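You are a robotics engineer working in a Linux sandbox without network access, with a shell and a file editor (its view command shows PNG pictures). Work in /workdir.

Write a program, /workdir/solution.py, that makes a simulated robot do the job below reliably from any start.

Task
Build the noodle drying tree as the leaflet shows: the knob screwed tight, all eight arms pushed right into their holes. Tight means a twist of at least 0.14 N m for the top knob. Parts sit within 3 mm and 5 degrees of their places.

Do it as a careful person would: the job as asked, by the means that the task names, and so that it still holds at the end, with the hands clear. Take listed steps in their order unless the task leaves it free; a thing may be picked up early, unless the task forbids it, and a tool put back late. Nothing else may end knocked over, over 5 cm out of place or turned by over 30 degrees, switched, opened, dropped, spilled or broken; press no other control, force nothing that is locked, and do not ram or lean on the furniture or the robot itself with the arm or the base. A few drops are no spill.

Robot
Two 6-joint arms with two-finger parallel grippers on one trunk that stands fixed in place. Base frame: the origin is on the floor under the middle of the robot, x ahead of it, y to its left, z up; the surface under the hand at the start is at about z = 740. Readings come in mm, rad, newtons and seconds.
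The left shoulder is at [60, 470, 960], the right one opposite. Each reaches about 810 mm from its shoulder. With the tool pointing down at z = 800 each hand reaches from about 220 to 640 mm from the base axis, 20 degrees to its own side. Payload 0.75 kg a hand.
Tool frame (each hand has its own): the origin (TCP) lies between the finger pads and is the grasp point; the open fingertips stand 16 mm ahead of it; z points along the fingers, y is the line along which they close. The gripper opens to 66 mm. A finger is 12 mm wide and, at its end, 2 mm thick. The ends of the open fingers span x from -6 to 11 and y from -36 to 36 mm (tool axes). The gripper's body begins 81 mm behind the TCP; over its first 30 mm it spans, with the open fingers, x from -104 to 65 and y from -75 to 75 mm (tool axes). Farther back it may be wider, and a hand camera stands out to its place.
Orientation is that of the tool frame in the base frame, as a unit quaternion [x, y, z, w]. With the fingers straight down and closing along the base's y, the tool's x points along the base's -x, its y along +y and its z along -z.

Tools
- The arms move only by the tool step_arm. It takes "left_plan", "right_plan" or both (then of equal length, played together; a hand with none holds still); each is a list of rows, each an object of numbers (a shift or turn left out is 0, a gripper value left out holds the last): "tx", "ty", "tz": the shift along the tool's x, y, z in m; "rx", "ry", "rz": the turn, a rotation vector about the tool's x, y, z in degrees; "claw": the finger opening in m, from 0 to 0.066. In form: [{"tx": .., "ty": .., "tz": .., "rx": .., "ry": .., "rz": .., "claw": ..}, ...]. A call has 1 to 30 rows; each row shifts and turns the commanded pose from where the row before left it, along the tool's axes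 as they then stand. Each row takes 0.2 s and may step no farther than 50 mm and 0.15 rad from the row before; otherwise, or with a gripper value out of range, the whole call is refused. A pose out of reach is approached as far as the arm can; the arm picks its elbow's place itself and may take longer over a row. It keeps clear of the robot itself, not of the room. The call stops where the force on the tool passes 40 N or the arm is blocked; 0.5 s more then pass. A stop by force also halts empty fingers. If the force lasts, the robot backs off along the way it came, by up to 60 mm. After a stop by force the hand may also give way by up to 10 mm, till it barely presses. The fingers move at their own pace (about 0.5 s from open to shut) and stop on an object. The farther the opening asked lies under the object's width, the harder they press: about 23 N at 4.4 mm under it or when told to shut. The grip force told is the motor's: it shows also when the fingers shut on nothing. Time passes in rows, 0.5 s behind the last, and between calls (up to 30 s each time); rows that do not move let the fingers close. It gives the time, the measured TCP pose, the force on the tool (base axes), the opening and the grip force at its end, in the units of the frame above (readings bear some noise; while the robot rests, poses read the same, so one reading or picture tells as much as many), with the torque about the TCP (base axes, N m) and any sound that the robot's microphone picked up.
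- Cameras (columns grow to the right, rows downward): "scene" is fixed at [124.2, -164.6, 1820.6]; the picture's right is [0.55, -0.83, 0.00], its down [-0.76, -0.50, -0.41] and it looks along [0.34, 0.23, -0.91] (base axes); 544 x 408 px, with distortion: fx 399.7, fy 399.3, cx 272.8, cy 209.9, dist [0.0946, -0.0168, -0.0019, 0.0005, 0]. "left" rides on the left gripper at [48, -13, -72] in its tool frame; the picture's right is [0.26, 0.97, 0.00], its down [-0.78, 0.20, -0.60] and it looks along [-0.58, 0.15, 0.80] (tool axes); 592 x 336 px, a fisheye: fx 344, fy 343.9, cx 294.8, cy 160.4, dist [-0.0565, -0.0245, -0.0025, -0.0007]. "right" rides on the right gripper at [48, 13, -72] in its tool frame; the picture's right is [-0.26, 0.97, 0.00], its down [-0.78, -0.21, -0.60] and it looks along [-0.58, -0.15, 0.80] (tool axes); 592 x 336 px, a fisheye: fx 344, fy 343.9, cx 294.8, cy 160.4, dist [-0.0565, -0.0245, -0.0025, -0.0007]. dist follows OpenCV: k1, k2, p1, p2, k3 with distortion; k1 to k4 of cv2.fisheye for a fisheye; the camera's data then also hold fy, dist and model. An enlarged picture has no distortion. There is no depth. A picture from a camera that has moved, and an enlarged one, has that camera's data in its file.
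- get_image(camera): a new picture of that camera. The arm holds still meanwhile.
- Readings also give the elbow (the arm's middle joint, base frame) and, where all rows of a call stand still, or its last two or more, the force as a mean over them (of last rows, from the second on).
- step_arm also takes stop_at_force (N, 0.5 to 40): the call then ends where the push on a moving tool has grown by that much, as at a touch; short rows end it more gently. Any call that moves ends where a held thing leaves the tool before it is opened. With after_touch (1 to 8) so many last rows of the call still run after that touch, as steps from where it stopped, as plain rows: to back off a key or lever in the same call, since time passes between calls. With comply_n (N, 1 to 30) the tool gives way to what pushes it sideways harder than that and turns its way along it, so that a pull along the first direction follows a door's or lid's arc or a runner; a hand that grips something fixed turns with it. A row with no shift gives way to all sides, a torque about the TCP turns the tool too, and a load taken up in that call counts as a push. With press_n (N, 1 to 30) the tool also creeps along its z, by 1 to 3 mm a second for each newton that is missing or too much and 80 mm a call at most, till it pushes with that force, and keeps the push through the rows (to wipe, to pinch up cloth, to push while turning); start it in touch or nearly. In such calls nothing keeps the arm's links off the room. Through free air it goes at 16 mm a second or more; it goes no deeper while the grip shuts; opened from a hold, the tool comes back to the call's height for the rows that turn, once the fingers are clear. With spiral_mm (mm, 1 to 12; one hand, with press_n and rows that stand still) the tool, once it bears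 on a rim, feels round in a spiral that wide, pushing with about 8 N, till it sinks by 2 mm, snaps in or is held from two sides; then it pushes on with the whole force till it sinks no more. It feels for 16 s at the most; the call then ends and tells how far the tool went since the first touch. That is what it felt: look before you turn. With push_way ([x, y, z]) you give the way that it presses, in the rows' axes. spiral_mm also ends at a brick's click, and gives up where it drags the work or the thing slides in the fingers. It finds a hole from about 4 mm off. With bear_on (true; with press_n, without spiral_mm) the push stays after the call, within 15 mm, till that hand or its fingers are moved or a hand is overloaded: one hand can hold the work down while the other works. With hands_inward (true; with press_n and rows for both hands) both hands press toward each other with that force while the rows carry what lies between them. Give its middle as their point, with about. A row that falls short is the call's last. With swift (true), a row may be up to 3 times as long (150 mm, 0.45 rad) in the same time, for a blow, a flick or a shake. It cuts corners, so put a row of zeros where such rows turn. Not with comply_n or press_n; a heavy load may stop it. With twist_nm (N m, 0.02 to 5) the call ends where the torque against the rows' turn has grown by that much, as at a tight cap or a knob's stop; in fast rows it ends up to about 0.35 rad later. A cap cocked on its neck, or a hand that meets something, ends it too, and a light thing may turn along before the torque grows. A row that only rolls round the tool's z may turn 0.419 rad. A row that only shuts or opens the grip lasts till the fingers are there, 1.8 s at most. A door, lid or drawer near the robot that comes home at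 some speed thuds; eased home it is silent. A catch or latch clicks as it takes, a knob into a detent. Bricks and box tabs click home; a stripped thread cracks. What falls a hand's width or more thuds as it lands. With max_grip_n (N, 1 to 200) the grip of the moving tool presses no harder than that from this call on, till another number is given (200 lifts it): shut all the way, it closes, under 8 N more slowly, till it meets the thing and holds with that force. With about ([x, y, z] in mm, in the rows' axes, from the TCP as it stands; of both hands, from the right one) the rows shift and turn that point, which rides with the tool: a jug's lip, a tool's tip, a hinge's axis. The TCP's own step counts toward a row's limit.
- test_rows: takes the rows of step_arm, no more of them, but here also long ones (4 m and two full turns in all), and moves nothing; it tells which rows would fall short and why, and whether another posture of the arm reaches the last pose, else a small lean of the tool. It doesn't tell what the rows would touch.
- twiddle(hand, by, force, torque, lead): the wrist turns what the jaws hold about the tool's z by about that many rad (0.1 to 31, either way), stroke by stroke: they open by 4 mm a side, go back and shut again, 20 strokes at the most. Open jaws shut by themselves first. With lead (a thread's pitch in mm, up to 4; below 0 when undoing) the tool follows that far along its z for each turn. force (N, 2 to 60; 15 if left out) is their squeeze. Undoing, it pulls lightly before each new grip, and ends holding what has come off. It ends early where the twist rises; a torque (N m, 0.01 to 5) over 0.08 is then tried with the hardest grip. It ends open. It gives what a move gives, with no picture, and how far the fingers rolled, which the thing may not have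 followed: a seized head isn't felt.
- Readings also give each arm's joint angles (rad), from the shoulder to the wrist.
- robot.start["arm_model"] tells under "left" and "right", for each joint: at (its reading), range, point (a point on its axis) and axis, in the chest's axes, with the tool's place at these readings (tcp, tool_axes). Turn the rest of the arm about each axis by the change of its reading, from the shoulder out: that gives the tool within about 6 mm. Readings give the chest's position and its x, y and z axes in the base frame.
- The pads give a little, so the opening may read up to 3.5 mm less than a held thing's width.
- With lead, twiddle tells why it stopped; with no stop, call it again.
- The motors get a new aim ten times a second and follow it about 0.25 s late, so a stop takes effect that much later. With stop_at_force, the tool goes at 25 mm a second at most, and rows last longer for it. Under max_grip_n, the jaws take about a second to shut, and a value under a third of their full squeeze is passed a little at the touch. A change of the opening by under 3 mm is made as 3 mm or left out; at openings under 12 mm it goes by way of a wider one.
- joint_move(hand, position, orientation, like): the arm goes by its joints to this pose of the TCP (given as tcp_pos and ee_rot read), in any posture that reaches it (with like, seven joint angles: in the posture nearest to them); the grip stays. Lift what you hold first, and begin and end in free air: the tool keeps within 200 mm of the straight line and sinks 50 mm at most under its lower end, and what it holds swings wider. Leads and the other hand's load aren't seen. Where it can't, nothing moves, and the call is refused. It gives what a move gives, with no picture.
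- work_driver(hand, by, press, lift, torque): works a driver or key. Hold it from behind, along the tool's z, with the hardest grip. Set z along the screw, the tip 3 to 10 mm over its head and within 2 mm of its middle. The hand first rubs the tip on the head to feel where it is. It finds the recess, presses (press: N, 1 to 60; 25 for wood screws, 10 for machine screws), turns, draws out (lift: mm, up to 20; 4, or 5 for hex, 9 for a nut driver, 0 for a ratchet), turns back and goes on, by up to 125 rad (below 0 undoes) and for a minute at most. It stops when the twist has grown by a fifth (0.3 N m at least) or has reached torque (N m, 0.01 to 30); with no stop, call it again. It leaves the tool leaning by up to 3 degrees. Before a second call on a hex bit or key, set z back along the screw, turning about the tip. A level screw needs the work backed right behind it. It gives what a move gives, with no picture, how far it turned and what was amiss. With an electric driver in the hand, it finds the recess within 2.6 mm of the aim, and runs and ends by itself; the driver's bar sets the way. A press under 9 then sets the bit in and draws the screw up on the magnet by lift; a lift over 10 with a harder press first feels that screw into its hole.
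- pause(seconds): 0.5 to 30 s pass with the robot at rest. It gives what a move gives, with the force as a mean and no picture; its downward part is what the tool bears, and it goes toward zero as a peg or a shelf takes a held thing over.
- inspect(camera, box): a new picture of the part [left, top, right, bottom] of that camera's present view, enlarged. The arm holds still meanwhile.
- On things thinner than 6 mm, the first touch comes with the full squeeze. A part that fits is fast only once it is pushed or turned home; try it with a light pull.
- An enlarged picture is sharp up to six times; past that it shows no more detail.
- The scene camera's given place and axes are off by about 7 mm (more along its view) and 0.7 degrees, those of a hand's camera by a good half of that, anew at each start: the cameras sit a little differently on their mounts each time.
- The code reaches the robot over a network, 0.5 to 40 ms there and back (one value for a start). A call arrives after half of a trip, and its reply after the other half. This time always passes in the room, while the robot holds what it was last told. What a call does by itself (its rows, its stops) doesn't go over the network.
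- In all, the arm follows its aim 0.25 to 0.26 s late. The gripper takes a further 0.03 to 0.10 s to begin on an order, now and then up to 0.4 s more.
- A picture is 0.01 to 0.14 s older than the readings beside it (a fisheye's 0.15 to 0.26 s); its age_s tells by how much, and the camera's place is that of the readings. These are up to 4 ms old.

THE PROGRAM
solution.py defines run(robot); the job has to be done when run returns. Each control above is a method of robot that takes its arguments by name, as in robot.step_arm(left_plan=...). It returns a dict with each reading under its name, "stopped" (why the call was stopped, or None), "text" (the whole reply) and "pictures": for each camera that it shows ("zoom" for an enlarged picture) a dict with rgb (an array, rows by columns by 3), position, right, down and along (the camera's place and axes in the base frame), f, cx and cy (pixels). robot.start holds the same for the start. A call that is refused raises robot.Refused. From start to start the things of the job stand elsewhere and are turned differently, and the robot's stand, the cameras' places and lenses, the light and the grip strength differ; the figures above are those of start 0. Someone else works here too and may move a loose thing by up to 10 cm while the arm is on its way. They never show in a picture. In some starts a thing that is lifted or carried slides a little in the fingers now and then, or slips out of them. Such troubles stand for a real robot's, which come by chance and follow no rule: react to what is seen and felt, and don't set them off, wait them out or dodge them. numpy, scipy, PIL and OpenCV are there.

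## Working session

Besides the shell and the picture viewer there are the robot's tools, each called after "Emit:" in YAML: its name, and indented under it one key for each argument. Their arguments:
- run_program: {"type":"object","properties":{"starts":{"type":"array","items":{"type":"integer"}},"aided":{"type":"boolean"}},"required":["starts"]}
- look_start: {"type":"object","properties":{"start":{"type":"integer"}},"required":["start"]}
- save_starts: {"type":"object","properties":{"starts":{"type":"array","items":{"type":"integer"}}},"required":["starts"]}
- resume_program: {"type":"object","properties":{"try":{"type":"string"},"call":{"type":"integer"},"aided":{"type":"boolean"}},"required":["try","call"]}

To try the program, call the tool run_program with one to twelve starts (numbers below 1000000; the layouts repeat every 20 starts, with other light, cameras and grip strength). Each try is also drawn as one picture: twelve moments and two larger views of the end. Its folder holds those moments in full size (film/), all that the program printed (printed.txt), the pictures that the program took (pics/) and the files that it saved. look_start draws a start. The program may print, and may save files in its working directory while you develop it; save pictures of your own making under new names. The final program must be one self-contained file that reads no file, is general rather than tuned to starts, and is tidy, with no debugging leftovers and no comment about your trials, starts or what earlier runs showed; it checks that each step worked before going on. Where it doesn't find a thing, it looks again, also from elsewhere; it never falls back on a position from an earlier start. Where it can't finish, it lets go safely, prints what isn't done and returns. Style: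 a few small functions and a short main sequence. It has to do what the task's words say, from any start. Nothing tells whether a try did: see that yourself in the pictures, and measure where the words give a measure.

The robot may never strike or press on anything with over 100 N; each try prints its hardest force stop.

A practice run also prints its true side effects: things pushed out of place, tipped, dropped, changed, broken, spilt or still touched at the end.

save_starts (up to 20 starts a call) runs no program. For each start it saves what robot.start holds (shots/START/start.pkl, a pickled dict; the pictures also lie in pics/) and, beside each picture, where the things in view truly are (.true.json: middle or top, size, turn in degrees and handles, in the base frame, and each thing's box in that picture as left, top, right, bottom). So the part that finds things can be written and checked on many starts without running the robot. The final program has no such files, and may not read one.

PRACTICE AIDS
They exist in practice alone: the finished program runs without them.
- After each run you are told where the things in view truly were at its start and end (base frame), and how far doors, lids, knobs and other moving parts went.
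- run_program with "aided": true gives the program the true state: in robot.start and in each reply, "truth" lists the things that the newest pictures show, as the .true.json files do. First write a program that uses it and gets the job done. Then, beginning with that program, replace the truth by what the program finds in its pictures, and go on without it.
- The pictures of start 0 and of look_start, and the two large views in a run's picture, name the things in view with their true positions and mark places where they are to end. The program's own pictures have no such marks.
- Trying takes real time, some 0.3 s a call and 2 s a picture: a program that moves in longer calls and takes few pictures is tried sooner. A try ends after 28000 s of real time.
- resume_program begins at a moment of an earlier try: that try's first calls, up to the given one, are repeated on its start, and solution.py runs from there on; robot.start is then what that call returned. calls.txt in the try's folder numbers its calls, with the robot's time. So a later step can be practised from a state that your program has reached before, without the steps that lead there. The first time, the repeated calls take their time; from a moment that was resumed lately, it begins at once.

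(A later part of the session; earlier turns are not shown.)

```bash
cd /workdir; cat src/10_geometry* src/20_parts* src/30_vision*
```

```text
"""Builds the noodle drying tree with two arms.

The parts are found by fitting their outlines to the edges in the pictures. The arms
are calibrated on the same outlines. One hand then places each part while the other
hand's camera watches. Units: mm, rad and N, unless a name says degrees.
"""
import heapq
import itertools
from contextlib import suppress
from copy import copy
from functools import cache, cached_property

import cv2
import numpy as np
from scipy.spatial import ConvexHull
from scipy.spatial.transform import Rotation

TABLE = 740.0
UP = np.array([0.0, 0.0, 1.0])
DEG = np.pi / 180


class Trouble(Exception):
    """A step did not work out."""


class Unseen(Trouble):
    """The pictures do not show a thing where it should be."""


class Hopeless(Exception):
    """Something cannot be done, however often it is tried."""


# ---------------------------------------------------------------- poses

def turn(v):
    return cv2.Rodrigues(np.asarray(v, float))[0]


def turn_of(R):
    return Rotation.from_matrix(R).as_rotvec()


def yawed(angle):
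    return turn([0, 0, angle])


def pose(p=(0, 0, 0), R=None):
    T = np.eye(4)
    T[:3, 3] = p
    if R is not None:
        T[:3, :3] = R
    return T


def twist(x):
    return pose(x[:3], turn(x[3:6]))


def nudged(T, x):
    """T shifted by x[:3] and turned about its origin by x[3:], in base axes."""
    return pose(T[:3, 3] + x[:3], turn(x[3:6]) @ T[:3, :3])


def slid(T, x):
    """T shifted by x[:2] in the level and turned about the vertical by x[2]."""
    return nudged(T, [x[0], x[1], 0, 0, 0, x[2]])


def lifted(T, height):
    return pose(height * UP) @ T


def gap_to(A, B):
    return np.r_[B[:3, 3] - A[:3, 3], turn_of(B[:3, :3] @ A[:3, :3].T)]


def inv(T):
    return pose(-T[:3, :3].T @ T[:3, 3], T[:3, :3].T)


def apply(T, points):
    return np.asarray(points, float) @ T[:3, :3].T + T[:3, 3]


def norm(v):
    return np.linalg.norm(v, axis=-1)


def unit(v):
    return v / np.linalg.norm(v, axis=-1, keepdims=True)


def bearing(v):
    return np.arctan2(v[1], v[0])


def wrap(angle, period=2 * np.pi):
    return (angle + period / 2) % period - period / 2


def pointing(azimuth, lean):
    """Tool axes with level jaws: fingers down, then raised by lean toward azimuth."""
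    return yawed(azimuth) @ turn([0, np.pi - lean, 0])


def around(point, radius):
    return point + radius * np.r_[np.eye(3), -np.eye(3)]


def backed(T, distance):
    return T @ pose([0, 0, -distance])


def level_span(a, b):
    return norm((a - b)[..., :2])


def aligning(a, b):
    """The least turn that takes direction a to direction b."""
    axis = np.cross(a, b)
    return turn(axis / (norm(axis) + 1e-12) * np.arctan2(norm(axis), a @ b))


# ---------------------------------------------------------------- shapes

class Solid:
    """A convex body, as bounding planes and as points on its surface."""

    def __init__(self, corners):
        self.corners = np.array(corners, float)
        self.hull = ConvexHull(self.corners)
        self.planes = np.unique(self.hull.equations.round(4), axis=0)
        self.middle = self.corners.mean(0)
        self.radius = norm(self.corners - self.middle).max()

    @cached_property
    def skin(self):
        points, step = [], max(5.0, self.radius / 12)
        for a, b, c in self.corners[self.hull.simplices]:
            n = int(max(norm(a - b), norm(b - c), norm(c - a)) / step) + 1
            points += [a + (b - a) * i / n + (c - a) * j / n for i in range(n + 1) for j in range(n + 1 - i)]
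        points = np.vstack([self.corners, points])
        return points[np.unique(np.round(points / step), axis=0, return_index=True)[1]]

    def heights(self, points):
        return points @ self.planes[:, :3].T + self.planes[:, 3]

    def hides(self, eye, points):
        ways, middle = unit(points - eye), self.middle - eye
        if not len(points) or middle @ middle - np.max(ways @ middle, initial=0) ** 2 > self.radius ** 2:
            return np.zeros(len(points), bool)
        a, b = self.heights(points) + 0.1, self.heights(eye) + 0.1
        cut = a / (a - b + 1e-12)
        enters = np.where(a > 0, np.where(b > 0, 2, cut), 0).max(1)
        return enters < np.where((a <= 0) & (b > 0), cut, 1).min(1)


class Shape:
    """Straight edges, rings and round walls that show in pictures, and solids that hide them."""

    def __init__(self, lines=(), rings=(), walls=(), solids=()):
        self.lines, self.rings, self.walls, self.solids = list(lines), list(rings), list(walls), list(solids)

    def __add__(self, other):
        return Shape(self.lines + other.lines, self.rings + other.rings,
                     self.walls + other.walls, self.solids + other.solids)

    def bulk(self):
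        return Shape(solids=self.solids)

    @cached_property
    def corners(self):
        return np.vstack([solid.corners for solid in self.solids])

    @cached_property
    def skin(self):
        return np.vstack([solid.skin for solid in self.solids])

    def outline(self, eye, step):
        """Points on the edges as seen from eye, and the edges' directions there."""
        lines, limbs = list(self.lines), []
        for z0, r0, z1, r1 in self.walls:
            cosine = (r0 - (r0 - r1) / (z1 - z0) * (eye[2] - z0)) / (norm(eye[:2]) + 1e-9)
            limb = np.arccos(np.clip(cosine, -1, 1))
            if limbs and limbs[-1][0] == (z0, r0) and abs(limb - limbs[-1][1]) > 0.01:
                arc = np.linspace(limbs[-1][1], limb, int(abs(limb - limbs[-1][1]) * 8) + 2)
                spans = [[(a, z0, r0), (b, z0, r0)] for a, b in zip(arc, arc[1:])]
            else:
                spans = []
            spans += [[(limb, z0, r0), (limb, z1, r1)]] * int(abs(cosine) < 1)
            lines += [[yawed(bearing(eye) + side * a) @ [r, 0, z] for a, z, r in span] for span in spans for side in (1, -1)]
            limbs.append(((z1, r1), limb))
        points, ways = [np.zeros((0, 3))], [np.zeros((0, 3))]
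        for a, b in np.reshape(np.array(lines, float), (-1, 2, 3)):
            n = int(np.clip(norm(b - a) / step, 1, 250))
            points.append(a + (b - a) * (np.arange(n)[:, None] + 0.5) / n)
            ways.append(np.tile(unit(b - a), (n, 1)))
        for T, r in self.rings:
            a = np.linspace(0, 2 * np.pi, int(np.clip(2 * np.pi * r / step, 10, 250)), endpoint=False)
            points.append(apply(T, np.c_[r * np.cos(a), r * np.sin(a), 0 * a]))
            ways.append(np.c_[-np.sin(a), np.cos(a), 0 * a] @ T[:3, :3].T)
        return np.vstack(points), np.vstack(ways)

    def distance(self, points):
        """How near the points come to the solids; below zero inside, never overrated."""
        least = 40.0
        for solid in self.solids:
            away = points - solid.middle
            near = points[np.einsum('ij,ij->i', away, away) < (solid.radius + max(least, 0)) ** 2]
            if len(near):
                least = min(least, solid.heights(near).max(1).min())
        return least


def box(xs, ys, zs):
    return Shape(solids=[Solid(list(itertools.product(xs, ys, zs)))])


def frame(width, depth, z):
    corners = np.array([[1, 1, 1], [-1, 1, 1], [-1, -1, 1], [1, -1, 1]]) * [width / 2, depth / 2, z]
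    return Shape([(corners[i - 1], corners[i]) for i in range(4)])


def block(width, depth, z0, z1):
    low, high = frame(width, depth, z0), frame(width, depth, z1)
    uprights = Shape([(a[0], b[0]) for a, b in zip(low.lines, high.lines)])
    return low + high + uprights + box((-width / 2, width / 2), (-depth / 2, depth / 2), (z0, z1))


def rings(*levels):
    return Shape(rings=[(pose([0, 0, z]), r) for z, r in levels])


def turned(*profile):
    """A round body from its (z, radius) profile, without rims."""
    a = np.linspace(0, 2 * np.pi, 32, endpoint=False)
    corners = np.vstack([np.c_[r * np.cos(a), r * np.sin(a), z + 0 * a] for z, r in profile])
    return Shape(walls=[p + q for p, q in zip(profile, profile[1:])], solids=[Solid(corners)])


def drum(height, radius):
    profile = (-height / 2, radius), (height / 2, radius)
    return turned(*profile) + rings(*profile)


# ---------------------------------------------------------------- the parts and the hand

def hole_pose(angle):
    """A side hole's mouth in its hub's frame, z pointing out."""
    return pose(R=yawed(angle)) @ pose([30, 0, 0], turn([0, np.pi / 2, 0]))


def hub(first_hole):
    holes = [(backed(hole_pose(first_hole + k * np.pi / 2), 0.05), 5.7) for k in range(4)]
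    return drum(24, 30) + frame(14.4, 14.4, 12) + frame(14.4, 14.4, -12) + Shape(rings=holes)


def sleeve(height):
    return drum(height, 16) + rings((height / 2, 11), (-height / 2, 11))


FIRST_HOLE = {'dark hub': 0.0, 'red hub': np.pi / 4}
KNOB_PROFILE = (-14.5, 9.8), (-3.5, 15.0), (7.5, 15.0), (14.5, 9.0)
SHAPES = {
    'parts board': block(260, 290, -4, 4),
    'dowel board': block(200, 290, -4, 4),
    'base': block(150, 150, -8, 16) + block(146, 146, -16, -8).bulk() + frame(15.8, 15.8, 16),
    'post': block(14, 14, -114.5, 98.5) + turned((98.5, 2.8), (114, 2.8)),
    'long sleeve': sleeve(100),
    'dark hub': hub(FIRST_HOLE['dark hub']),
    'short sleeve': sleeve(40),
    'red hub': hub(FIRST_HOLE['red hub']),
    'washer': drum(9, 20) + rings((4.5, 3.3), (-4.5, 3.3)),
    'knob': turned(*KNOB_PROFILE) + rings(*KNOB_PROFILE, (-14.5, 3.3)),
    'dowel': turned((-70, 3.2), (-67.7, 4.5), (67.7, 4.5), (70, 3.2)) + rings((-70, 3.2), (70, 3.2)),
}
DOWEL_END = turned((60, 4.5), (67.7, 4.5), (70, 3.2)) + rings((70, 3.2))
# The post's two cradles and the dowels' two rails stand on their boards.
SHAPES['parts board'] += box((-70, -60), (103, 127), (4, 18)) + box((60, 70), (103, 127), (4, 18))
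SHAPES['dowel board'] += box((-49, -41), (-133, 133), (4, 19)) + box((41, 49), (-133, 133), (4, 19))


def half_length(kind):
    return -SHAPES[kind].corners[:, 2].min()


def finger(side):
    """One finger, y counted from its pad."""
    levels = (16, -1, 10, 2), (-36, -24, 29, 22), (-50, -32, 33, 25), (-58, -28, 28, 25), (-75, -23, 23, 25)
    return Shape(solids=[Solid([(x, side * y, z) for z, x0, x1, thick in levels for x in (x0, x1) for y in (0, thick)])])


def finger_edges(side):
    edges = [(-1.5, 0, 14.8), (-20.5, 5.3, -39.2)], [(-1.5, 0, 14.8), (9.5, 0, 14.8)], [(9.5, 2, 14.8), (15.6, 15.9, -16.9)]
    return Shape([np.array(edge) * [1, side, 1] for edge in edges])


FINGERS = {side: finger(side) for side in (1, -1)}
FINGER_EDGES = {side: finger_edges(side) for side in (1, -1)}
PALM = {side: box((-27, 27), (-76, 76), (-106, -73)) + box((-38, 30), (-32, 32), (-230, -100))
        + box((-104, -42), (-24, 24), (-135, -86)) + box((42, 66), lens_housing, (-88, -66))
        for side, lens_housing in (('left', (-27, -3)), ('right', (3, 27)))}
FOREARM_SHAPE = box((-320, 25), (-35, 35), (-30, 30))


class Thing:
    """A part or board. T is its pose in the base frame, z along its axis; it rides on its carrier.

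    One that is not sure has been seen from afar only; one that has entered is started in its seat.
    """

    def __init__(self, kind, T, sure=True):
        self.kind, self.shape, self.carrier, self.place = kind, SHAPES[kind], None, T
        self.sure, self.entered, self.attempts = sure, False, 0

    @property
    def corners(self):
        return apply(self.T, self.shape.corners)

    @property
    def T(self):
        return self.carrier.T @ self.place if self.carrier else self.place

    @T.setter
    def T(self, T):
        place = inv(self.carrier.T) @ T if self.carrier else T
        self.place = pose(place[:3, 3], turn(turn_of(place[:3, :3])))

    @property
    def at(self):
        return self.T[:3, 3]

    @property
    def axis(self):
        return self.T[:3, 2]

    @property
    def pivot(self):
        """The point in its own frame that it tips about: a seated part's foot, else the middle."""
        return pose([0, 0, -half_length(self.kind) * isinstance(self.carrier, Thing)])

    def ride_on(self, carrier):
        T = self.T
        self.carrier = carrier
        self.T = T

    def level_out(self, within=np.pi):
        """Take the axis to be upright or level, if it is that nearly so."""
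        exact = unit(self.axis * (UP if abs(self.axis[2]) > 0.7 else 1 - UP))
        if exact @ self.axis > np.cos(within):
            self.T = pose(self.at, aligning(self.axis, exact) @ self.T[:3, :3])

    def rides_on(self, carrier):
        return self.carrier is carrier or (isinstance(self.carrier, Thing) and self.carrier.rides_on(carrier))

# ---------------------------------------------------------------- pictures

RED, GREEN, BLUE = range(3)
LAB_WEIGHTS = np.float32([1, 1.5, 1.5])
# Bevels and glare shift whole edges, so an outline is placed no better than this, however many points it has.
EDGE_BIAS = 0.1


class Lens:
    def __init__(self, picture):
        self.size = np.array(picture['rgb'].shape[1::-1])
        self.f = np.array([picture['f'], picture.get('fy', picture['f'])])
        self.c = np.array([picture['cx'], picture['cy']])
        self.model, self.dist = picture.get('model'), picture.get('dist')
        axes = np.column_stack([picture['right'], picture['down'], picture['along']])
        self.told = pose(picture['position'], Rotation.from_matrix(axes).as_matrix())

    def pixels(self, points):
        """Where points given in the camera's frame show."""
        x = points[..., :2] / np.maximum(points[..., 2:], 1e-3)
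        r2, k = np.sum(x * x, -1, keepdims=True) + 1e-12, self.dist
        if self.model == 'fisheye':
            t = np.minimum(np.arctan(np.sqrt(r2)), 1.25)
            x = x * t * np.polyval([k[3], k[2], k[1], k[0], 1], t * t) / np.sqrt(r2)
        return x * self.f + self.c

    def shows(self, pixels, margin=3):
        return np.all((pixels > margin) & (pixels < self.size - 1 - margin), -1)

    def window(self, points):
        """The box to enlarge for a look at points given in the camera's frame."""
        pixels = self.pixels(points)
        low, high = pixels.min(0), pixels.max(0)
        half = max((high - low).max() / 2, self.size[0] / 12)
        middle = np.clip((low + high) / 2, 12, self.size - 12)
        return [int(v) for v in np.r_[np.maximum(middle - half, 0), np.minimum(middle + half, self.size)]]


class View(Lens):
    """A picture; T is the best guess of its camera's pose, screens are the robot's parts in it."""

    def __init__(self, picture, T=None, screens=()):
        super().__init__(picture)
        self.picture, self.screens = picture, list(screens)
        self.T = self.told if T is None else T

    @cached_property
    def lab(self):
        lab = cv2.cvtColor(self.picture['rgb'].astype(np.float32) / 255, cv2.COLOR_RGB2Lab)
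        return cv2.GaussianBlur(lab * LAB_WEIGHTS, (0, 0), 0.8)

    def shrunk(self, factor, hidden=()):
        """A coarser copy, with the shapes at the hidden poses (base frame) as further screens."""
        size = np.round(self.size / (factor if factor > 1.2 else 1)).astype(int)
        f, c = self.f * size / self.size, (self.c + 0.5) * size / self.size - 0.5
        rgb = cv2.resize(self.picture['rgb'], size, interpolation=cv2.INTER_AREA)
        return View(dict(self.picture, rgb=rgb, f=f[0], fy=f[1], cx=c[0], cy=c[1]), self.T,
                    self.screens + [(shape, inv(self.T) @ T) for shape, T in hidden])

    def pixels_of(self, points):
        return self.pixels(apply(inv(self.T), points))

    @cached_property
    def clear(self):
        """1 where no screen blocks the view, else 0."""
        clear = np.pad(np.ones(self.size[::-1] - 4, np.float32), 2)
        for shape, M in self.screens:
            for solid in shape.solids:
                points = apply(M, solid.skin)
                pixels = self.pixels(points[points[:, 2] > 15])
                if len(pixels):
                    cv2.fillConvexPoly(clear, cv2.convexHull(np.int32(pixels)), 0)
        return clear

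    def outline(self, shape, M, others=(), step=4.0):
        """The visible edge points of a shape at M (camera frame), their pixels and normals."""
        eye = inv(M)[:3, 3]
        points, ways = shape.outline(eye, step * max(norm(eye), 70) / self.f[0])
        seen = apply(M, points)
        keep = (seen[:, 2] > 15) & self.shows(self.pixels(seen))
        for other, N in [(shape, M), *others, *(self.screens if shape.solids else ())]:
            if other.solids and keep.any():
                N = inv(N)
                for solid in other.solids:
                    keep[keep] = ~solid.hides(N[:3, 3], apply(N, seen[keep]))
        pixels = self.pixels(seen[keep])
        along = unit(self.pixels(seen[keep] + 0.1 * ways[keep] @ M[:3, :3].T) - pixels + 1e-9)
        return points[keep], pixels, along[:, ::-1] * [1, -1]

    def edges_near(self, pixels, normals, reach):
        """The four strongest edges across each outline point: their offsets and how sure they are."""
        steps = np.arange(-np.ceil(reach) - 2, np.ceil(reach) + 3)
        line = pixels[:, None] + normals[:, None] * steps[:, None]
        along = normals[:, None, ::-1] * [1, -1]
        profile = sum(cv2.remap(self.lab, np.float32(line + side * along), None, cv2.INTER_LINEAR,
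                                borderMode=cv2.BORDER_REPLICATE) for side in (-1.5, 0, 1.5)) / 3
        slope = norm(profile[:, 2:] - profile[:, :-2]) / 2
        a, b, c = slope[:, :-2], slope[:, 1:-1], slope[:, 2:]
        peaks = np.where((b >= a) & (b > c), b, 0)
        offsets = steps[2:-2] + np.clip(0.5 * (a - c) / np.minimum(a - 2 * b + c, -1e-6), -0.5, 0.5)
        best = np.argsort(-peaks, 1)[:, :4]
        peaks = np.take_along_axis(peaks, best, 1)
        sure = peaks ** 2 / (peaks ** 2 + 1.2 ** 2) * np.sqrt(peaks / (peaks[:, :1] + 1e-6))
        return np.take_along_axis(offsets, best, 1), sure


class Plan:
    """Views laid flat on the level z and averaged: the colours, and the edges by their direction."""

    def __init__(self, views, low, high, z, grain, hidden=()):
        x, y = np.meshgrid(np.arange(low[0], high[0], grain), np.arange(low[1], high[1], grain))
        self.grain, self.points = grain, np.stack([x, y, z + 0 * x], -1)
        self.colours, self.edges, self.cover = 0, 0, 0
        for view in views:
            view = view.shrunk(grain * view.f[0] / norm(self.points.mean((0, 1)) - view.T[:3, 3]), hidden)
            seen = apply(inv(view.T), self.points)
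            pixels = np.float32(view.pixels(seen))
            lab = cv2.remap(view.lab, pixels, None, cv2.INTER_LINEAR)
            clear = cv2.erode(cv2.remap(view.clear, pixels, None, cv2.INTER_NEAREST), None) * (seen[..., 2] > 0.5 * norm(seen))
            weight = np.float32(clear * (view.T[2, 3] - z) ** 2 / norm(seen) ** 3 * 400)
            gx, gy = (cv2.Sobel(lab, cv2.CV_32F, *d) / 8 for d in ((1, 0), (0, 1)))
            xx, xy, yy = ((a * b).sum(2) for a, b in ((gx, gx), (gx, gy), (gy, gy)))
            sure, angle = weight * (xx + yy) / (xx + yy + 6), 0.5 * np.arctan2(2 * xy, xx - yy)
            self.edges += np.array([sure * np.cos(angle - np.float32(k * np.pi / 12)) ** 12 for k in range(12)])
            self.colours += lab * weight[..., None]
            self.cover += weight
        self.colours /= self.cover[..., None] + 1e-6
        self.edges = np.array([cv2.GaussianBlur(edges / (self.cover + 0.1), (0, 0), 0.8) for edges in self.edges])

    def tint(self, more, less):
        """How much more there is of one colour channel than of another."""
        rgb = cv2.cvtColor(self.colours / LAB_WEIGHTS, cv2.COLOR_Lab2RGB) + 0.02
        return np.log(rgb[..., more] / rgb[..., less]).clip(max=1)

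    def rises(self, values):
        """For 24 directions: how surely the values rise that way."""
        gx, gy = (cv2.Sobel(values, cv2.CV_32F, *d) / 8 for d in ((1, 0), (0, 1)))
        scale = cv2.erode(np.float32(self.cover > 0.05), None) / np.sqrt(gx ** 2 + gy ** 2 + 0.03 ** 2)
        return np.array([scale * (gx * np.cos(a) + gy * np.sin(a)) for a in np.arange(24) * np.pi / 12])

    def scores(self, edges, points, ways):
        """For each place, how well the edges bear out an outline that is set down there."""
        steps = np.round(points[:, :2] / self.grain).astype(int)
        kinds = np.round(bearing(ways.T) / np.pi * 12 + 6).astype(int) % len(edges)
        rim, (rows, columns) = np.abs(steps).max(), self.cover.shape
        edges = np.pad(edges, [(0, 0), (rim, rim), (rim, rim)])
        return sum(edges[k, v:v + rows, u:u + columns] for k, (u, v) in zip(kinds, steps + rim)) / len(points)


def fit(pairs, model, spread, reaches, x=None):
    """Fit parameters x, each known beforehand to its spread, so that outlines lie on edges.

    pairs holds (view, shape), and model(x) gives each shape's pose in its view's frame.
    Returns x and, for each pair, the share of its outline that found an edge and the outline's length.
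    """
    spread = np.asarray(spread, float)
    x = np.zeros(len(spread)) if x is None else np.array(x, float)
    found, count = np.zeros(len(pairs)), np.zeros(len(pairs))
    for reach in reaches:
        poses, seen = model(x), []
        for i, (view, shape) in enumerate(pairs):
            others = [(s, N) for k, ((v, s), N) in enumerate(zip(pairs, poses)) if v is view and k != i and shape.solids]
            points, pixels, normals = view.outline(shape, poses[i], others)
            if len(points):
                seen.append((i, points, pixels, normals, *view.edges_near(pixels, normals, reach)))
        if not seen:
            break
        offsets, sure = (np.vstack([s[k] for s in seen]) for k in (4, 5))
        slopes = []
        for step in np.diag(spread) * 1e-4:
            moved = model(x + step) if step.max() > 1e-9 else poses
            slopes.append(np.concatenate([
                np.zeros(len(points)) if np.array_equal(moved[i], poses[i])
                else np.sum((pairs[i][0].pixels(apply(moved[i], points)) - pixels) * normals, 1) * 1e4
                for i, points, pixels, normals, _, _ in seen]))
        J, start = np.transpose(slopes), x
        owner = np.concatenate([np.full(len(s[1]), s[0]) for s in seen])
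        count = np.bincount(owner, minlength=len(pairs))
        bias = (count * [(EDGE_BIAS * view.f[0] / max(norm(M[:3, 3]), 70)) ** 2 for (view, _), M in zip(pairs, poses)])[owner, None]
        for width in reach * np.array([0.6, 0.5, 0.4, 0.35, 0.3, 0.3]):
            miss = offsets - (J @ ((x - start) / spread))[:, None]
            likely = sure * np.exp(-0.5 * (miss / width) ** 2)
            weight = likely / (likely.sum(1, keepdims=True) + 0.15) / (2 * width ** 2 + bias)
            x = x + spread * np.linalg.solve((J.T * weight.sum(1)) @ J + np.eye(len(x)),
                                             J.T @ (weight * miss).sum(1) - x / spread)
        found = np.bincount(owner, likely.max(1), len(pairs)) / np.maximum(count, 1)
    return x, found, count
```

```bash
cd /workdir; cat src/40_arm* src/50_workshop*
```

```text
# ---------------------------------------------------------------- the arms

UPPER_ARM, FOREARM, HAND, ELBOW_BEND = 305.8, 300.0, 199.7, 0.1963
TOOL_AXES = turn([0, np.pi / 2, 0])
# How far a joint's command has to lead it against friction, for a falling and a rising angle.
LEAD = np.array([[-0.12, -1.8, -0.78, -0.1, -0.3, -0.15], [0.16, -0.2, -0.1, 0.15, 0.2, 0.15]]) * DEG
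JITTER = np.array([0.05, 0.17, 0.12, 0.08, 0.08, 0.1]) * DEG
LEAST_MOVE = np.array([0.04, 0.04, 0.05, 0.15, 0.1, 0.2]) * DEG
ROW_KEYS = 'tx', 'ty', 'tz', 'rx', 'ry', 'rz'
OPEN = 66.0


def strain(q):
    """How awkward a posture is: near full stretch, near a straight wrist, or twisted."""
    return 0.15 / max(q[2] - 0.2, 0.01) + 0.15 / max(abs(q[4]) - 0.12, 0.01) + 0.15 * (q[3] ** 2 + 0.5 * q[5] ** 2)


class Arm:
    """One arm. Calibration sets the offsets of its joints, its shoulder's mount and its camera's."""

    def __init__(self, robot, side, readings):
        self.robot, self.side, self.readings = robot, side, readings
        self.sign = 1 if side == 'left' else -1
        self.mirror = np.array([self.sign, 1, 1, self.sign, 1, self.sign])
        model = readings['arm_model'][side]
        self.used = [j for j, (low, high) in enumerate(model['range']) if high > low]
        self.limits = np.array(model['range'])[self.used].T
        self.shoulder = np.round(np.add(readings['chest position'], model['point'][1]))
        self.rest = np.array([-0.7 * self.sign, -0.5, 2.2, 0.0, 1.2, 0.0])
        self.offset, self.mount = np.zeros(6), pose(self.shoulder)
        self.picture = readings['pictures'][side]
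        self.camera = self.told_camera = inv(self.told) @ Lens(self.picture).told
        self.forget_aim()

    def forget_aim(self):
        """After a stop, the robot goes on from where the arm stands."""
        self.extra_lead = np.zeros((2, 6))
        self.command = self.aim(self.q)

    def aim(self, q, ways=0):
        """The command that takes each joint to q as it falls (-1) or rises (1), or that holds it there (0)."""
        lead = LEAD * [1, 0.72 + np.sin(q[1] + ELBOW_BEND), 1, 1, 1, 1] + self.extra_lead
        return q - self.offset + lead.mean(0) + ways * (lead[1] - lead[0]) / 2

    def reading(self, name):
        return np.array(self.readings[f'{self.side}_{name}'])

    def angles(self, told):
        """The motors' angles, refined by a told tool pose. The right arm's are mirrored."""
        read = self.reading('joint angles')[self.used] * self.mirror
        fine = min(self.postures(self.mount @ pose(-self.shoulder) @ told), key=lambda q: norm(q - read), default=read)
        return fine if norm(fine - read) < 0.1 else read

    @property
    def told(self):
        return pose(self.reading('tcp_pos'), Rotation.from_quat(self.reading('ee_rot')).as_matrix())

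    @property
    def q(self):
        return self.angles(self.told) + self.offset

    @property
    def T(self):
        return self.forward(self.q)

    @property
    def gap(self):
        return float(self.reading('finger_gap'))

    def forearm(self, q):
        """The forearm's pose at the wrist, x along it."""
        waist, upper = yawed(-q[0]), q[1] + ELBOW_BEND
        axes = waist @ turn([0, q[1] + q[2] - np.pi / 2, 0])
        return self.mount @ pose(UPPER_ARM * waist @ [np.sin(upper), 0, np.cos(upper)] + FOREARM * axes[:, 0], axes)

    def forward(self, q):
        wrist = turn([-q[3], 0, 0]) @ turn([0, q[4], 0]) @ turn([-q[5], 0, 0])
        return self.forearm(q) @ pose(HAND * wrist[:, 0], wrist @ TOOL_AXES)

    def postures(self, T):
        """The two postures that put the tool at T, or none."""
        w = (T[:3, 3] - HAND * T[:3, 2] - self.mount[:3, 3]) @ self.mount[:3, :3]
        span = norm(w)
        if not 120 < span < UPPER_ARM + FOREARM - 3:
            return []
        at_shoulder = np.arccos((UPPER_ARM ** 2 + span ** 2 - FOREARM ** 2) / (2 * UPPER_ARM * span))
        at_elbow = np.arccos((UPPER_ARM ** 2 + FOREARM ** 2 - span ** 2) / (2 * UPPER_ARM * FOREARM))
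        q = [-bearing(w), np.arccos(w[2] / span) - at_shoulder - ELBOW_BEND, np.pi - at_elbow + ELBOW_BEND]
        M = self.forearm(q)[:3, :3].T @ T[:3, :3] @ TOOL_AXES.T
        return [np.array(q + [-np.arctan2(s * M[1, 0], -s * M[2, 0]), s * np.arccos(np.clip(M[0, 0], -1, 1)),
                              -np.arctan2(s * M[0, 1], s * M[0, 2])]) for s in (1, -1)]

    def solve(self, T, near=None):
        """The posture for T within the joints' ranges: the easiest one, or that nearest to near."""
        low, high = self.limits + self.offset + [[0.06], [-0.06]]
        return min((q for q in self.postures(T) if np.all((q > low) & (q < high))),
                   key=lambda q: strain(q) if near is None else norm(q - near), default=None)

    def viewing(self, point, azimuth, dip, distance, roll):
        """The posture in which the camera looks at a point, in that azimuth and that steeply down."""
        along = yawed(azimuth) @ [np.cos(dip), 0, -np.sin(dip)]
        R = turn(roll * along) @ pointing(azimuth, np.pi / 2 - dip) @ aligning(self.camera[:3, 2], UP)
        return self.solve(pose(point - distance * along - R @ self.camera[:3, 3], R))

    def straight(self, q, T, step):
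        """The postures on a straight line from posture q to the tool pose T, or None."""
        start, path = self.forward(q), [q]
        gap = gap_to(start, T)
        count = int(max(norm(gap[:3]), 300 * norm(gap[3:])) / step) + 1
        for k in range(1, count + 1):
            path.append(self.solve(nudged(start, gap * k / count), path[-1]))
            if path[-1] is None or abs(path[-1][4]) < 0.1 or np.abs(path[-1] - path[-2]).max() > 0.25 + step / 60:
                return None
        return path[1:]

    def body(self, q, gap):
        """The arm's shapes and their poses."""
        T = self.forward(q)
        fingers = [(FINGERS[side], T @ pose([0, side * gap / 2, 0])) for side in (1, -1)]
        return fingers + [(PALM[self.side], T), (FOREARM_SHAPE, self.forearm(q))]

    def call(self, name, **options):
        try:
            reply = getattr(self.robot, name)(**options)
        except self.robot.Refused as refusal:
            self.forget_aim()
            raise Trouble(f'the {self.side} arm refused: {refusal}')
        self.readings.update(reply)
        return reply

    def rows_to(self, command):
        before, self.command = self.command, command
        for count in itertools.count(1):
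            poses = [self.forward(before + (command - before) * k / count) for k in range(count + 1)]
            steps = [inv(A) @ B for A, B in zip(poses, poses[1:])]
            steps = np.array([np.r_[D[:3, 3] / 1000, turn_of(D[:3, :3]) / DEG] for D in steps])
            if norm(steps[:, :3]).max() < 0.049 and norm(steps[:, 3:]).max() < 8.4:
                return [dict(zip(ROW_KEYS, map(float, step))) for step in steps]

    def play(self, rows, **options):
        for k in range(0, len(rows), 30):
            reply = self.call('step_arm', **{f'{self.side}_plan': rows[k:k + 30]}, **options)
            if reply['stopped'] or 'out of reach' in reply['text']:
                self.forget_aim()
                raise Trouble(f"the {self.side} arm fell short: {reply['stopped'] or 'out of reach'}")

    def swing(self, q):
        """Go by the joints. This gets past a straight wrist, and ends the drift that relative rows build up."""
        self.extra_lead, like = np.zeros((2, 6)), np.zeros(7)
        self.command = self.aim(q)
        T, like[self.used] = pose(self.shoulder) @ inv(self.mount) @ self.forward(self.command), self.command * self.mirror
        reply = self.call('joint_move', hand=self.side, position=T[:3, 3].tolist(), like=like.tolist(),
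                          orientation=Rotation.from_matrix(T[:3, :3]).as_quat().tolist())
        if reply['stopped']:
            self.forget_aim()
            raise Trouble(f"the {self.side} arm fell short: {reply['stopped']}")

    def follow(self, path, learn=0.0):
        """Run through postures, leading each joint by its friction. In free air, learn that lead from the miss."""
        rows, start = [], self.q
        moving = np.abs(np.array(path) - start).max(0) > LEAST_MOVE
        for before, q in zip([start, *path], path):
            ways = moving * np.sign(q - before)
            for p in [q] if rows else [before, q]:
                rows += self.rows_to(self.aim(p, ways))
        self.play(rows + [{}] * 2)
        self.extra_lead += learn * np.array([ways < 0, ways > 0]) * np.clip(path[-1] - self.q, -0.01, 0.01)

    def glide(self, T, step=12.0):
        path = self.straight(self.q, T, step)
        if path is None:
            raise Trouble(f'out of reach for the {self.side} arm')
        self.follow(path)

    def settle(self, T, tries=6, tip=np.eye(4), along=1.0):
        """Bring the tool to T by short moves. The miss counts at the tip, a pose in the tool's frame; along weighs its z.

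        A stiff joint jumps as it starts, so it is held wherever the others can make up for it.
        """
        def miss(q):
            return gap_to(np.eye(4), inv(T @ tip) @ self.forward(q) @ tip) * [1, 1, along, 50, 50, 50]

        for k in range(tries):
            q, options = self.q, []
            J = np.transpose([miss(q + 1e-4 * step) - miss(q) for step in np.eye(6)]) / 1e-4
            for free in itertools.product([1], (0, 1), (0, 1), [1], [1], [1]):
                change = -np.linalg.solve((J * free).T @ (J * free) + 100 * np.eye(6), (J * free).T @ miss(q))
                options.append((np.hypot(norm(miss(q + change)), np.linalg.norm(J * free * JITTER)), change))
            expected, change = min(options, key=lambda option: option[0])
            if norm(miss(q)) < expected + 0.1 * k:
                break
            self.follow([q + change * share for share in (0.5, 1)], 0.5)

    def relax(self):
        """Aim between the leads, where friction holds the arm still."""
        self.play(self.rows_to(self.aim(self.q)))

    def roll(self, to, step=0.4, **options):
        """Turn the last joint alone. Returns why it was stopped, if it was."""
        count = int(abs(to - self.command[5]) / step) + 1
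        rows = [{'rz': float((self.command[5] - to) / count / DEG)}] * count
        stopped = self.call('step_arm', **{f'{self.side}_plan': rows}, **options)['stopped']
        self.command = np.r_[self.command[:5], to]
        if stopped:
            self.forget_aim()
        return stopped

    def set_gap(self, gap):
        self.play([{'claw': float(np.clip(gap, 0, OPEN)) / 1000}, {}])

# ---------------------------------------------------------------- the workshop

TUCKED = -0.35, 1.5
HOLDING = np.array([0.0, -0.2, 1.85, 0.0, 1.3, 0.0])
# Shifts of the tool: up, toward the shoulder, back along the fingers and to the side.
WAYS_OUT = np.array([(70, 0, 0, 0), (0, 0, 70, 0), (150, 40, 0, 0), (60, 0, 120, 0), (230, 100, 0, 0), (100, 180, 0, 0),
                     (50, 20, 0, 120), (50, 20, 0, -120), (200, 150, 0, 130), (200, 150, 0, -130)])


def spread(mm, degrees):
    """Spreads for a pose; each may be one number or three, in base axes."""
    return np.r_[np.broadcast_to(mm, 3), np.broadcast_to(degrees, 3) * DEG] + 1e-6


class Room:
    """What one arm and its load have to keep clear of as things stand now, or once it is alone."""

    def __init__(self, shop, arm, without=(), alone=False):
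        self.arm, partner = arm, shop.partner(arm)
        self.floor = min([TABLE] + [t.corners[:, 2].min() for t in without])
        self.load = [(t.shape, inv(arm.T) @ t.T) for t in shop.things if t.rides_on(arm)]
        standing = [(t.shape, t.T) for t in shop.things if not t.rides_on(arm) and t not in without] + shop.keep_out
        self.large = [(shape, inv(T)) for shape, T in standing if shape.solids[0].radius > 100]
        self.points = np.vstack([apply(T, shape.skin) for shape, T in standing] + [np.zeros((1, 3))])
        self.partner = np.vstack([apply(T, shape.skin) for shape, T in partner.body(partner.rest if alone else partner.q, partner.gap)])

    def make_way(self, shift):
        """Leave the other arm room to make that shift."""
        self.partner = np.r_[self.partner, self.partner + shift]

    def clearance(self, q, gap, loaded=False):
        least, tool = 100.0, self.arm.forward(q)
        for shape, T in self.arm.body(q, gap) + [(shape, tool @ grip) for shape, grip in self.load if loaded]:
            corners, back = apply(T, shape.corners), inv(T)
            least = min(least, corners[:, 2].min() - self.floor, shape.distance(apply(back, self.points)),
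                        shape.distance(apply(back, self.partner)) - 10,
                        *(large.distance(apply(N, corners)) for large, N in self.large))
        return least

    def ways_out(self, q):
        """Postures to pass on leaving q: raised, drawn in, backed off, to the side, or with the arm tucked up."""
        T = self.arm.forward(q)
        inward = unit((self.arm.shoulder - T[:3, 3]) * [1, 1, 0])
        ways = np.array([UP, inward, -T[:3, 2], np.cross(UP, inward)])
        found = [self.arm.solve(pose(shift @ ways) @ T, q) for shift in WAYS_OUT]
        found = [p for p in found if p is not None]
        return found + [np.r_[q[0] + swing, TUCKED, q[3:]] for swing in (0, -0.4, 0.4)]

    def route(self, goal, gap, margin=25):
        """Postures between which the arm can swing to the goal, by the shortest free way; or None."""
        arm = self.arm
        nodes = [goal, arm.q, *self.ways_out(goal), *self.ways_out(arm.q)]
        room = cache(lambda k: self.clearance(nodes[k], gap, True))

        def is_free(a, b):
            steps = between(arm, nodes[a], nodes[b], 20)
            return (b == 1 or room(b) > 0.8 * margin) and all(
                self.clearance(steps[k], gap, True) > min(margin, room(a) - 2 + 3 * k, room(b) - 2 + 3 * (len(steps) - 1 - k))
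                for k in sorted(range(len(steps)), key=lambda k: k % 5))

        ways, left = [(0, 0, [0])], set(range(len(nodes)))
        while ways:
            _, length, way = heapq.heappop(ways)
            if way[-1] in left and (len(way) == 1 or is_free(*way[-2:])):
                if way[-1] == 1:
                    return [nodes[k] for k in way[::-1]]
                left.remove(way[-1])
                for k in left:
                    further = length + 0.3 + norm(nodes[k] - nodes[way[-1]])
                    heapq.heappush(ways, (further + norm(nodes[k] - nodes[1]), further, way + [k]))
        return None


def between(arm, a, b, step):
    """Postures from a to b, about step apart at the tool."""
    ways = [gap_to(arm.forward(a + (b - a) * s), arm.forward(a + (b - a) * (s + 0.25))) for s in (0, 0.25, 0.5, 0.75)]
    length = max(sum(max(norm(way[:3]), 250 * norm(way[3:])) for way in ways), 150 * np.abs(b - a).max())
    count = int(np.ceil(length / step - 0.01))
    return [a + (b - a) * (k + 1) / count for k in range(count)]


def hidden_share(screens, eye, points):
    return np.any([solid.hides(apply(inv(T), eye), apply(inv(T), points)) for shape, T in screens for solid in shape.solids], 0).mean()


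def placed(view):
    """A hand's view, placed by its arm's calibration."""
    q = view.angles + view.arm.offset
    view.T = view.arm.forward(q) @ view.arm.camera
    view.screens = [(shape, inv(view.T) @ T) for shape, T in view.arm.body(q, view.gap)[:2] + view.beside]
    return view


class Workshop:
    """The two arms and what is known of the things on the table."""

    def __init__(self, robot):
        self.robot, readings = robot, dict(robot.start)
        self.left, self.right = Arm(robot, 'left', readings), Arm(robot, 'right', readings)
        self.things, self.keep_out, self.table_edge = [], [], 0.0
        self.last_seen, self.ruled_out = [], {}

    def partner(self, arm):
        return self.right if arm is self.left else self.left

    def nearest_first(self, point):
        return sorted((self.left, self.right), key=lambda arm: norm(arm.shoulder - point))

    def all(self, kind):
        return [thing for thing in self.things if thing.kind == kind]

    def __getitem__(self, kind):
        return self.all(kind)[0]

    def loose(self):
        return [thing for thing in self.things if thing.carrier is None]

    def load(self, arm):
        return next((thing for thing in self.things if thing.carrier is arm), None)

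    def lose(self, part):
        self.things.remove(part)
        self.last_seen = [part.at]

    def room_at(self, points, things, overhang=0):
        """How far points on the table are from its near edge, from the zones to keep out of and from these things."""
        shapes = [(thing.shape, thing.T) for thing in things] + self.keep_out
        sides = [ConvexHull(apply(T, shape.corners)[:, :2]).equations for shape, T in shapes]
        return np.min([points[..., 0] + overhang - self.table_edge] + [(points[..., :2] @ s[:, :2].T + s[:, 2]).max(-1) for s in sides], 0)

    def park(self, arm):
        """Put an arm out of the way; one that holds a part stays over the table."""
        rest = HOLDING if self.load(arm) else arm.rest
        if np.abs(arm.q - rest).max() > 0.2:
            self.travel(arm, rest)

    def travel(self, arm, goal):
        """Swing the arm to a posture by a free way."""
        room = Room(self, arm)
        route = room.route(goal, arm.gap) or room.route(goal, arm.gap, 12) or room.route(goal, arm.gap, 3)
        if route is None:
            raise Trouble(f'no free way for the {arm.side} arm')
        arm.swing(arm.q)
        steps = [q for a, b in zip(route, route[1:]) for q in between(arm, a, b, 6)]
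        for straight_wrist, stretch in itertools.groupby(steps, key=lambda q: abs(q[4]) < 0.16):
            stretch = list(stretch)
            if straight_wrist:
                arm.swing(stretch[-1])
            else:
                eased = 0.5 - 0.5 * np.cos(np.linspace(0, np.pi, len(stretch) // 4 + 3)[1:])
                arm.follow([stretch[k] for k in np.round(eased * (len(stretch) - 1)).astype(int)])

    def look(self, arm, points=None):
        """A view from the arm's camera, enlarged around the points if there are any."""
        arm.call('pause', seconds=0.5)
        if points is None:
            picture = self.robot.get_image(camera=arm.side)['pictures'][arm.side]
        else:
            window = Lens(arm.picture).window(apply(inv(arm.T @ arm.camera), points))
            picture = self.robot.inspect(camera=arm.side, box=window)['pictures']['zoom']
        view = View(picture)
        view.arm, view.angles, view.gap = arm, arm.angles(view.told @ inv(arm.told_camera)), arm.gap
        view.poses = {thing: thing.T @ inv(thing.place) for thing in self.things}
        partner = self.partner(arm)
        view.beside = partner.body(partner.q, partner.gap)
        return placed(view)

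    def refine(self, views, loose, shaky=(), reach=6.0):
        """Fit the poses of the loose things {thing: spread}, carriers first, and of the shaky views' cameras.

        Returns, for each thing, the share of its outline that found an edge.
        """
        things, shaky = list(loose), list(shaky)
        poses = [thing.T for thing in things]
        then = [[view.poses[t] @ t.place if isinstance(t.carrier, Arm) else t.T for t in things] for view in views]
        hidden = [(t.shape, t.T) for t in self.things if t not in loose]

        def moved(stood, x):
            shifts = {}
            for thing, T, dx in zip(things, stood, x.reshape(-1, 6)):
                shifts[thing] = shifts.get(thing.carrier, np.eye(4)) @ nudged(T @ thing.pivot, dx) @ inv(T @ thing.pivot)
            return [shifts[thing] @ T for thing, T in zip(things, stood)]

        def model(x):
            sway = dict(zip(shaky, x.reshape(-1, 6)[len(things):]))
            cameras = [inv(nudged(view.T, sway[view]) if view in sway else view.T) for view in views]
            return [camera @ T for camera, stood in zip(cameras, then) for T in moved(stood, x)]

        spreads = np.concatenate([*loose.values()] + [spread(1.5, 0.3)] * len(shaky))
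        x = None
        for grain, reaches in (reach / 10, (10, 7, 5)), (reach / 25, (7, 4)), (reach / 60, (5, 3, 2.5)):
            coarse = [v.shrunk(grain * v.f[0] / max(min(norm(gap_to(v.T, T)[:3]) for T in poses), 80), hidden) for v in views]
            x, found, count = fit([(v, t.shape) for v in coarse for t in things], model, spreads, reaches, x)
        for thing, T in zip(things, moved(poses, x)):
            thing.T = T
        for view, dx in zip(shaky, x.reshape(-1, 6)[len(things):]):
            view.T = nudged(view.T, dx)
        found, count = (a.reshape(len(views), -1).sum(0) for a in (found * count, count))
        return dict(zip(things, found / (count + 10)))

    def watch(self, arm, points, azimuth, dip, distance, subjects=(), unlike=()):
        """Bring the arm's camera to look at some points, as nearly as it can in that azimuth and that steeply down.

        The azimuth counts from the shoulder's bearing, inward. The direction differs from those of the views unlike.
        The other hand is left room to go on with a part that it holds.
        """
        partner, room, options = self.partner(arm), Room(self, arm), []
        point, gap = np.mean(points, 0), arm.gap if self.load(arm) else OPEN
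        if held := self.load(partner):
            room.make_way(-40 * held.axis)
        for aside, steeper, farther, roll in itertools.product(range(-75, 76, 15), (0, -10, -22, -35, 12, 25), (0, 50, 110), (0, 30, -30)):
            heading = bearing(point - arm.shoulder) - arm.sign * (azimuth + aside) * DEG
            q = arm.viewing(point, heading, (dip + steeper) * DEG, distance + farther, roll * DEG)
            if q is not None and abs(q[4]) > 0.2 and dip + steeper > -8:
                options.append((0.5 * strain(q) + abs(aside) / 20 + abs(steeper) / 15 + farther / 70 + abs(roll) / 80, q))
        screens = partner.body(partner.q, partner.gap) + [(t.shape, t.T) for t in self.things if t not in subjects]
        spots = [[p for p in around(middle, 14) if all(shape.distance(apply(inv(T), [p])) > 1 for shape, T in screens)]
                 or [middle + 14 * UP] for middle in points]
        postures = [q for _, q in sorted(options, key=lambda option: option[0])]

        @cache
        def flaws(k):
            eye = (arm.forward(postures[k]) @ arm.camera)[:3, 3]
            alike = max([abs(unit(eye - point) @ unit(view.T[:3, 3] - point)) - 0.68 for view in unlike] + [0])
            hidden = max(hidden_share(screens + arm.body(postures[k], OPEN)[:2], eye, group) for group in spots)
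            return int((hidden + 4 * alike) / 0.34)

        for grade, (k, q) in itertools.product(range(3), enumerate(postures)):
            if flaws(k) == grade and room.clearance(q, gap, True) > 20 and room.route(q, arm.gap):
                self.travel(arm, q)
                return arm.set_gap(gap) if gap - arm.gap > 3 else None
        raise Trouble(f'no place for the {arm.side} camera')
```

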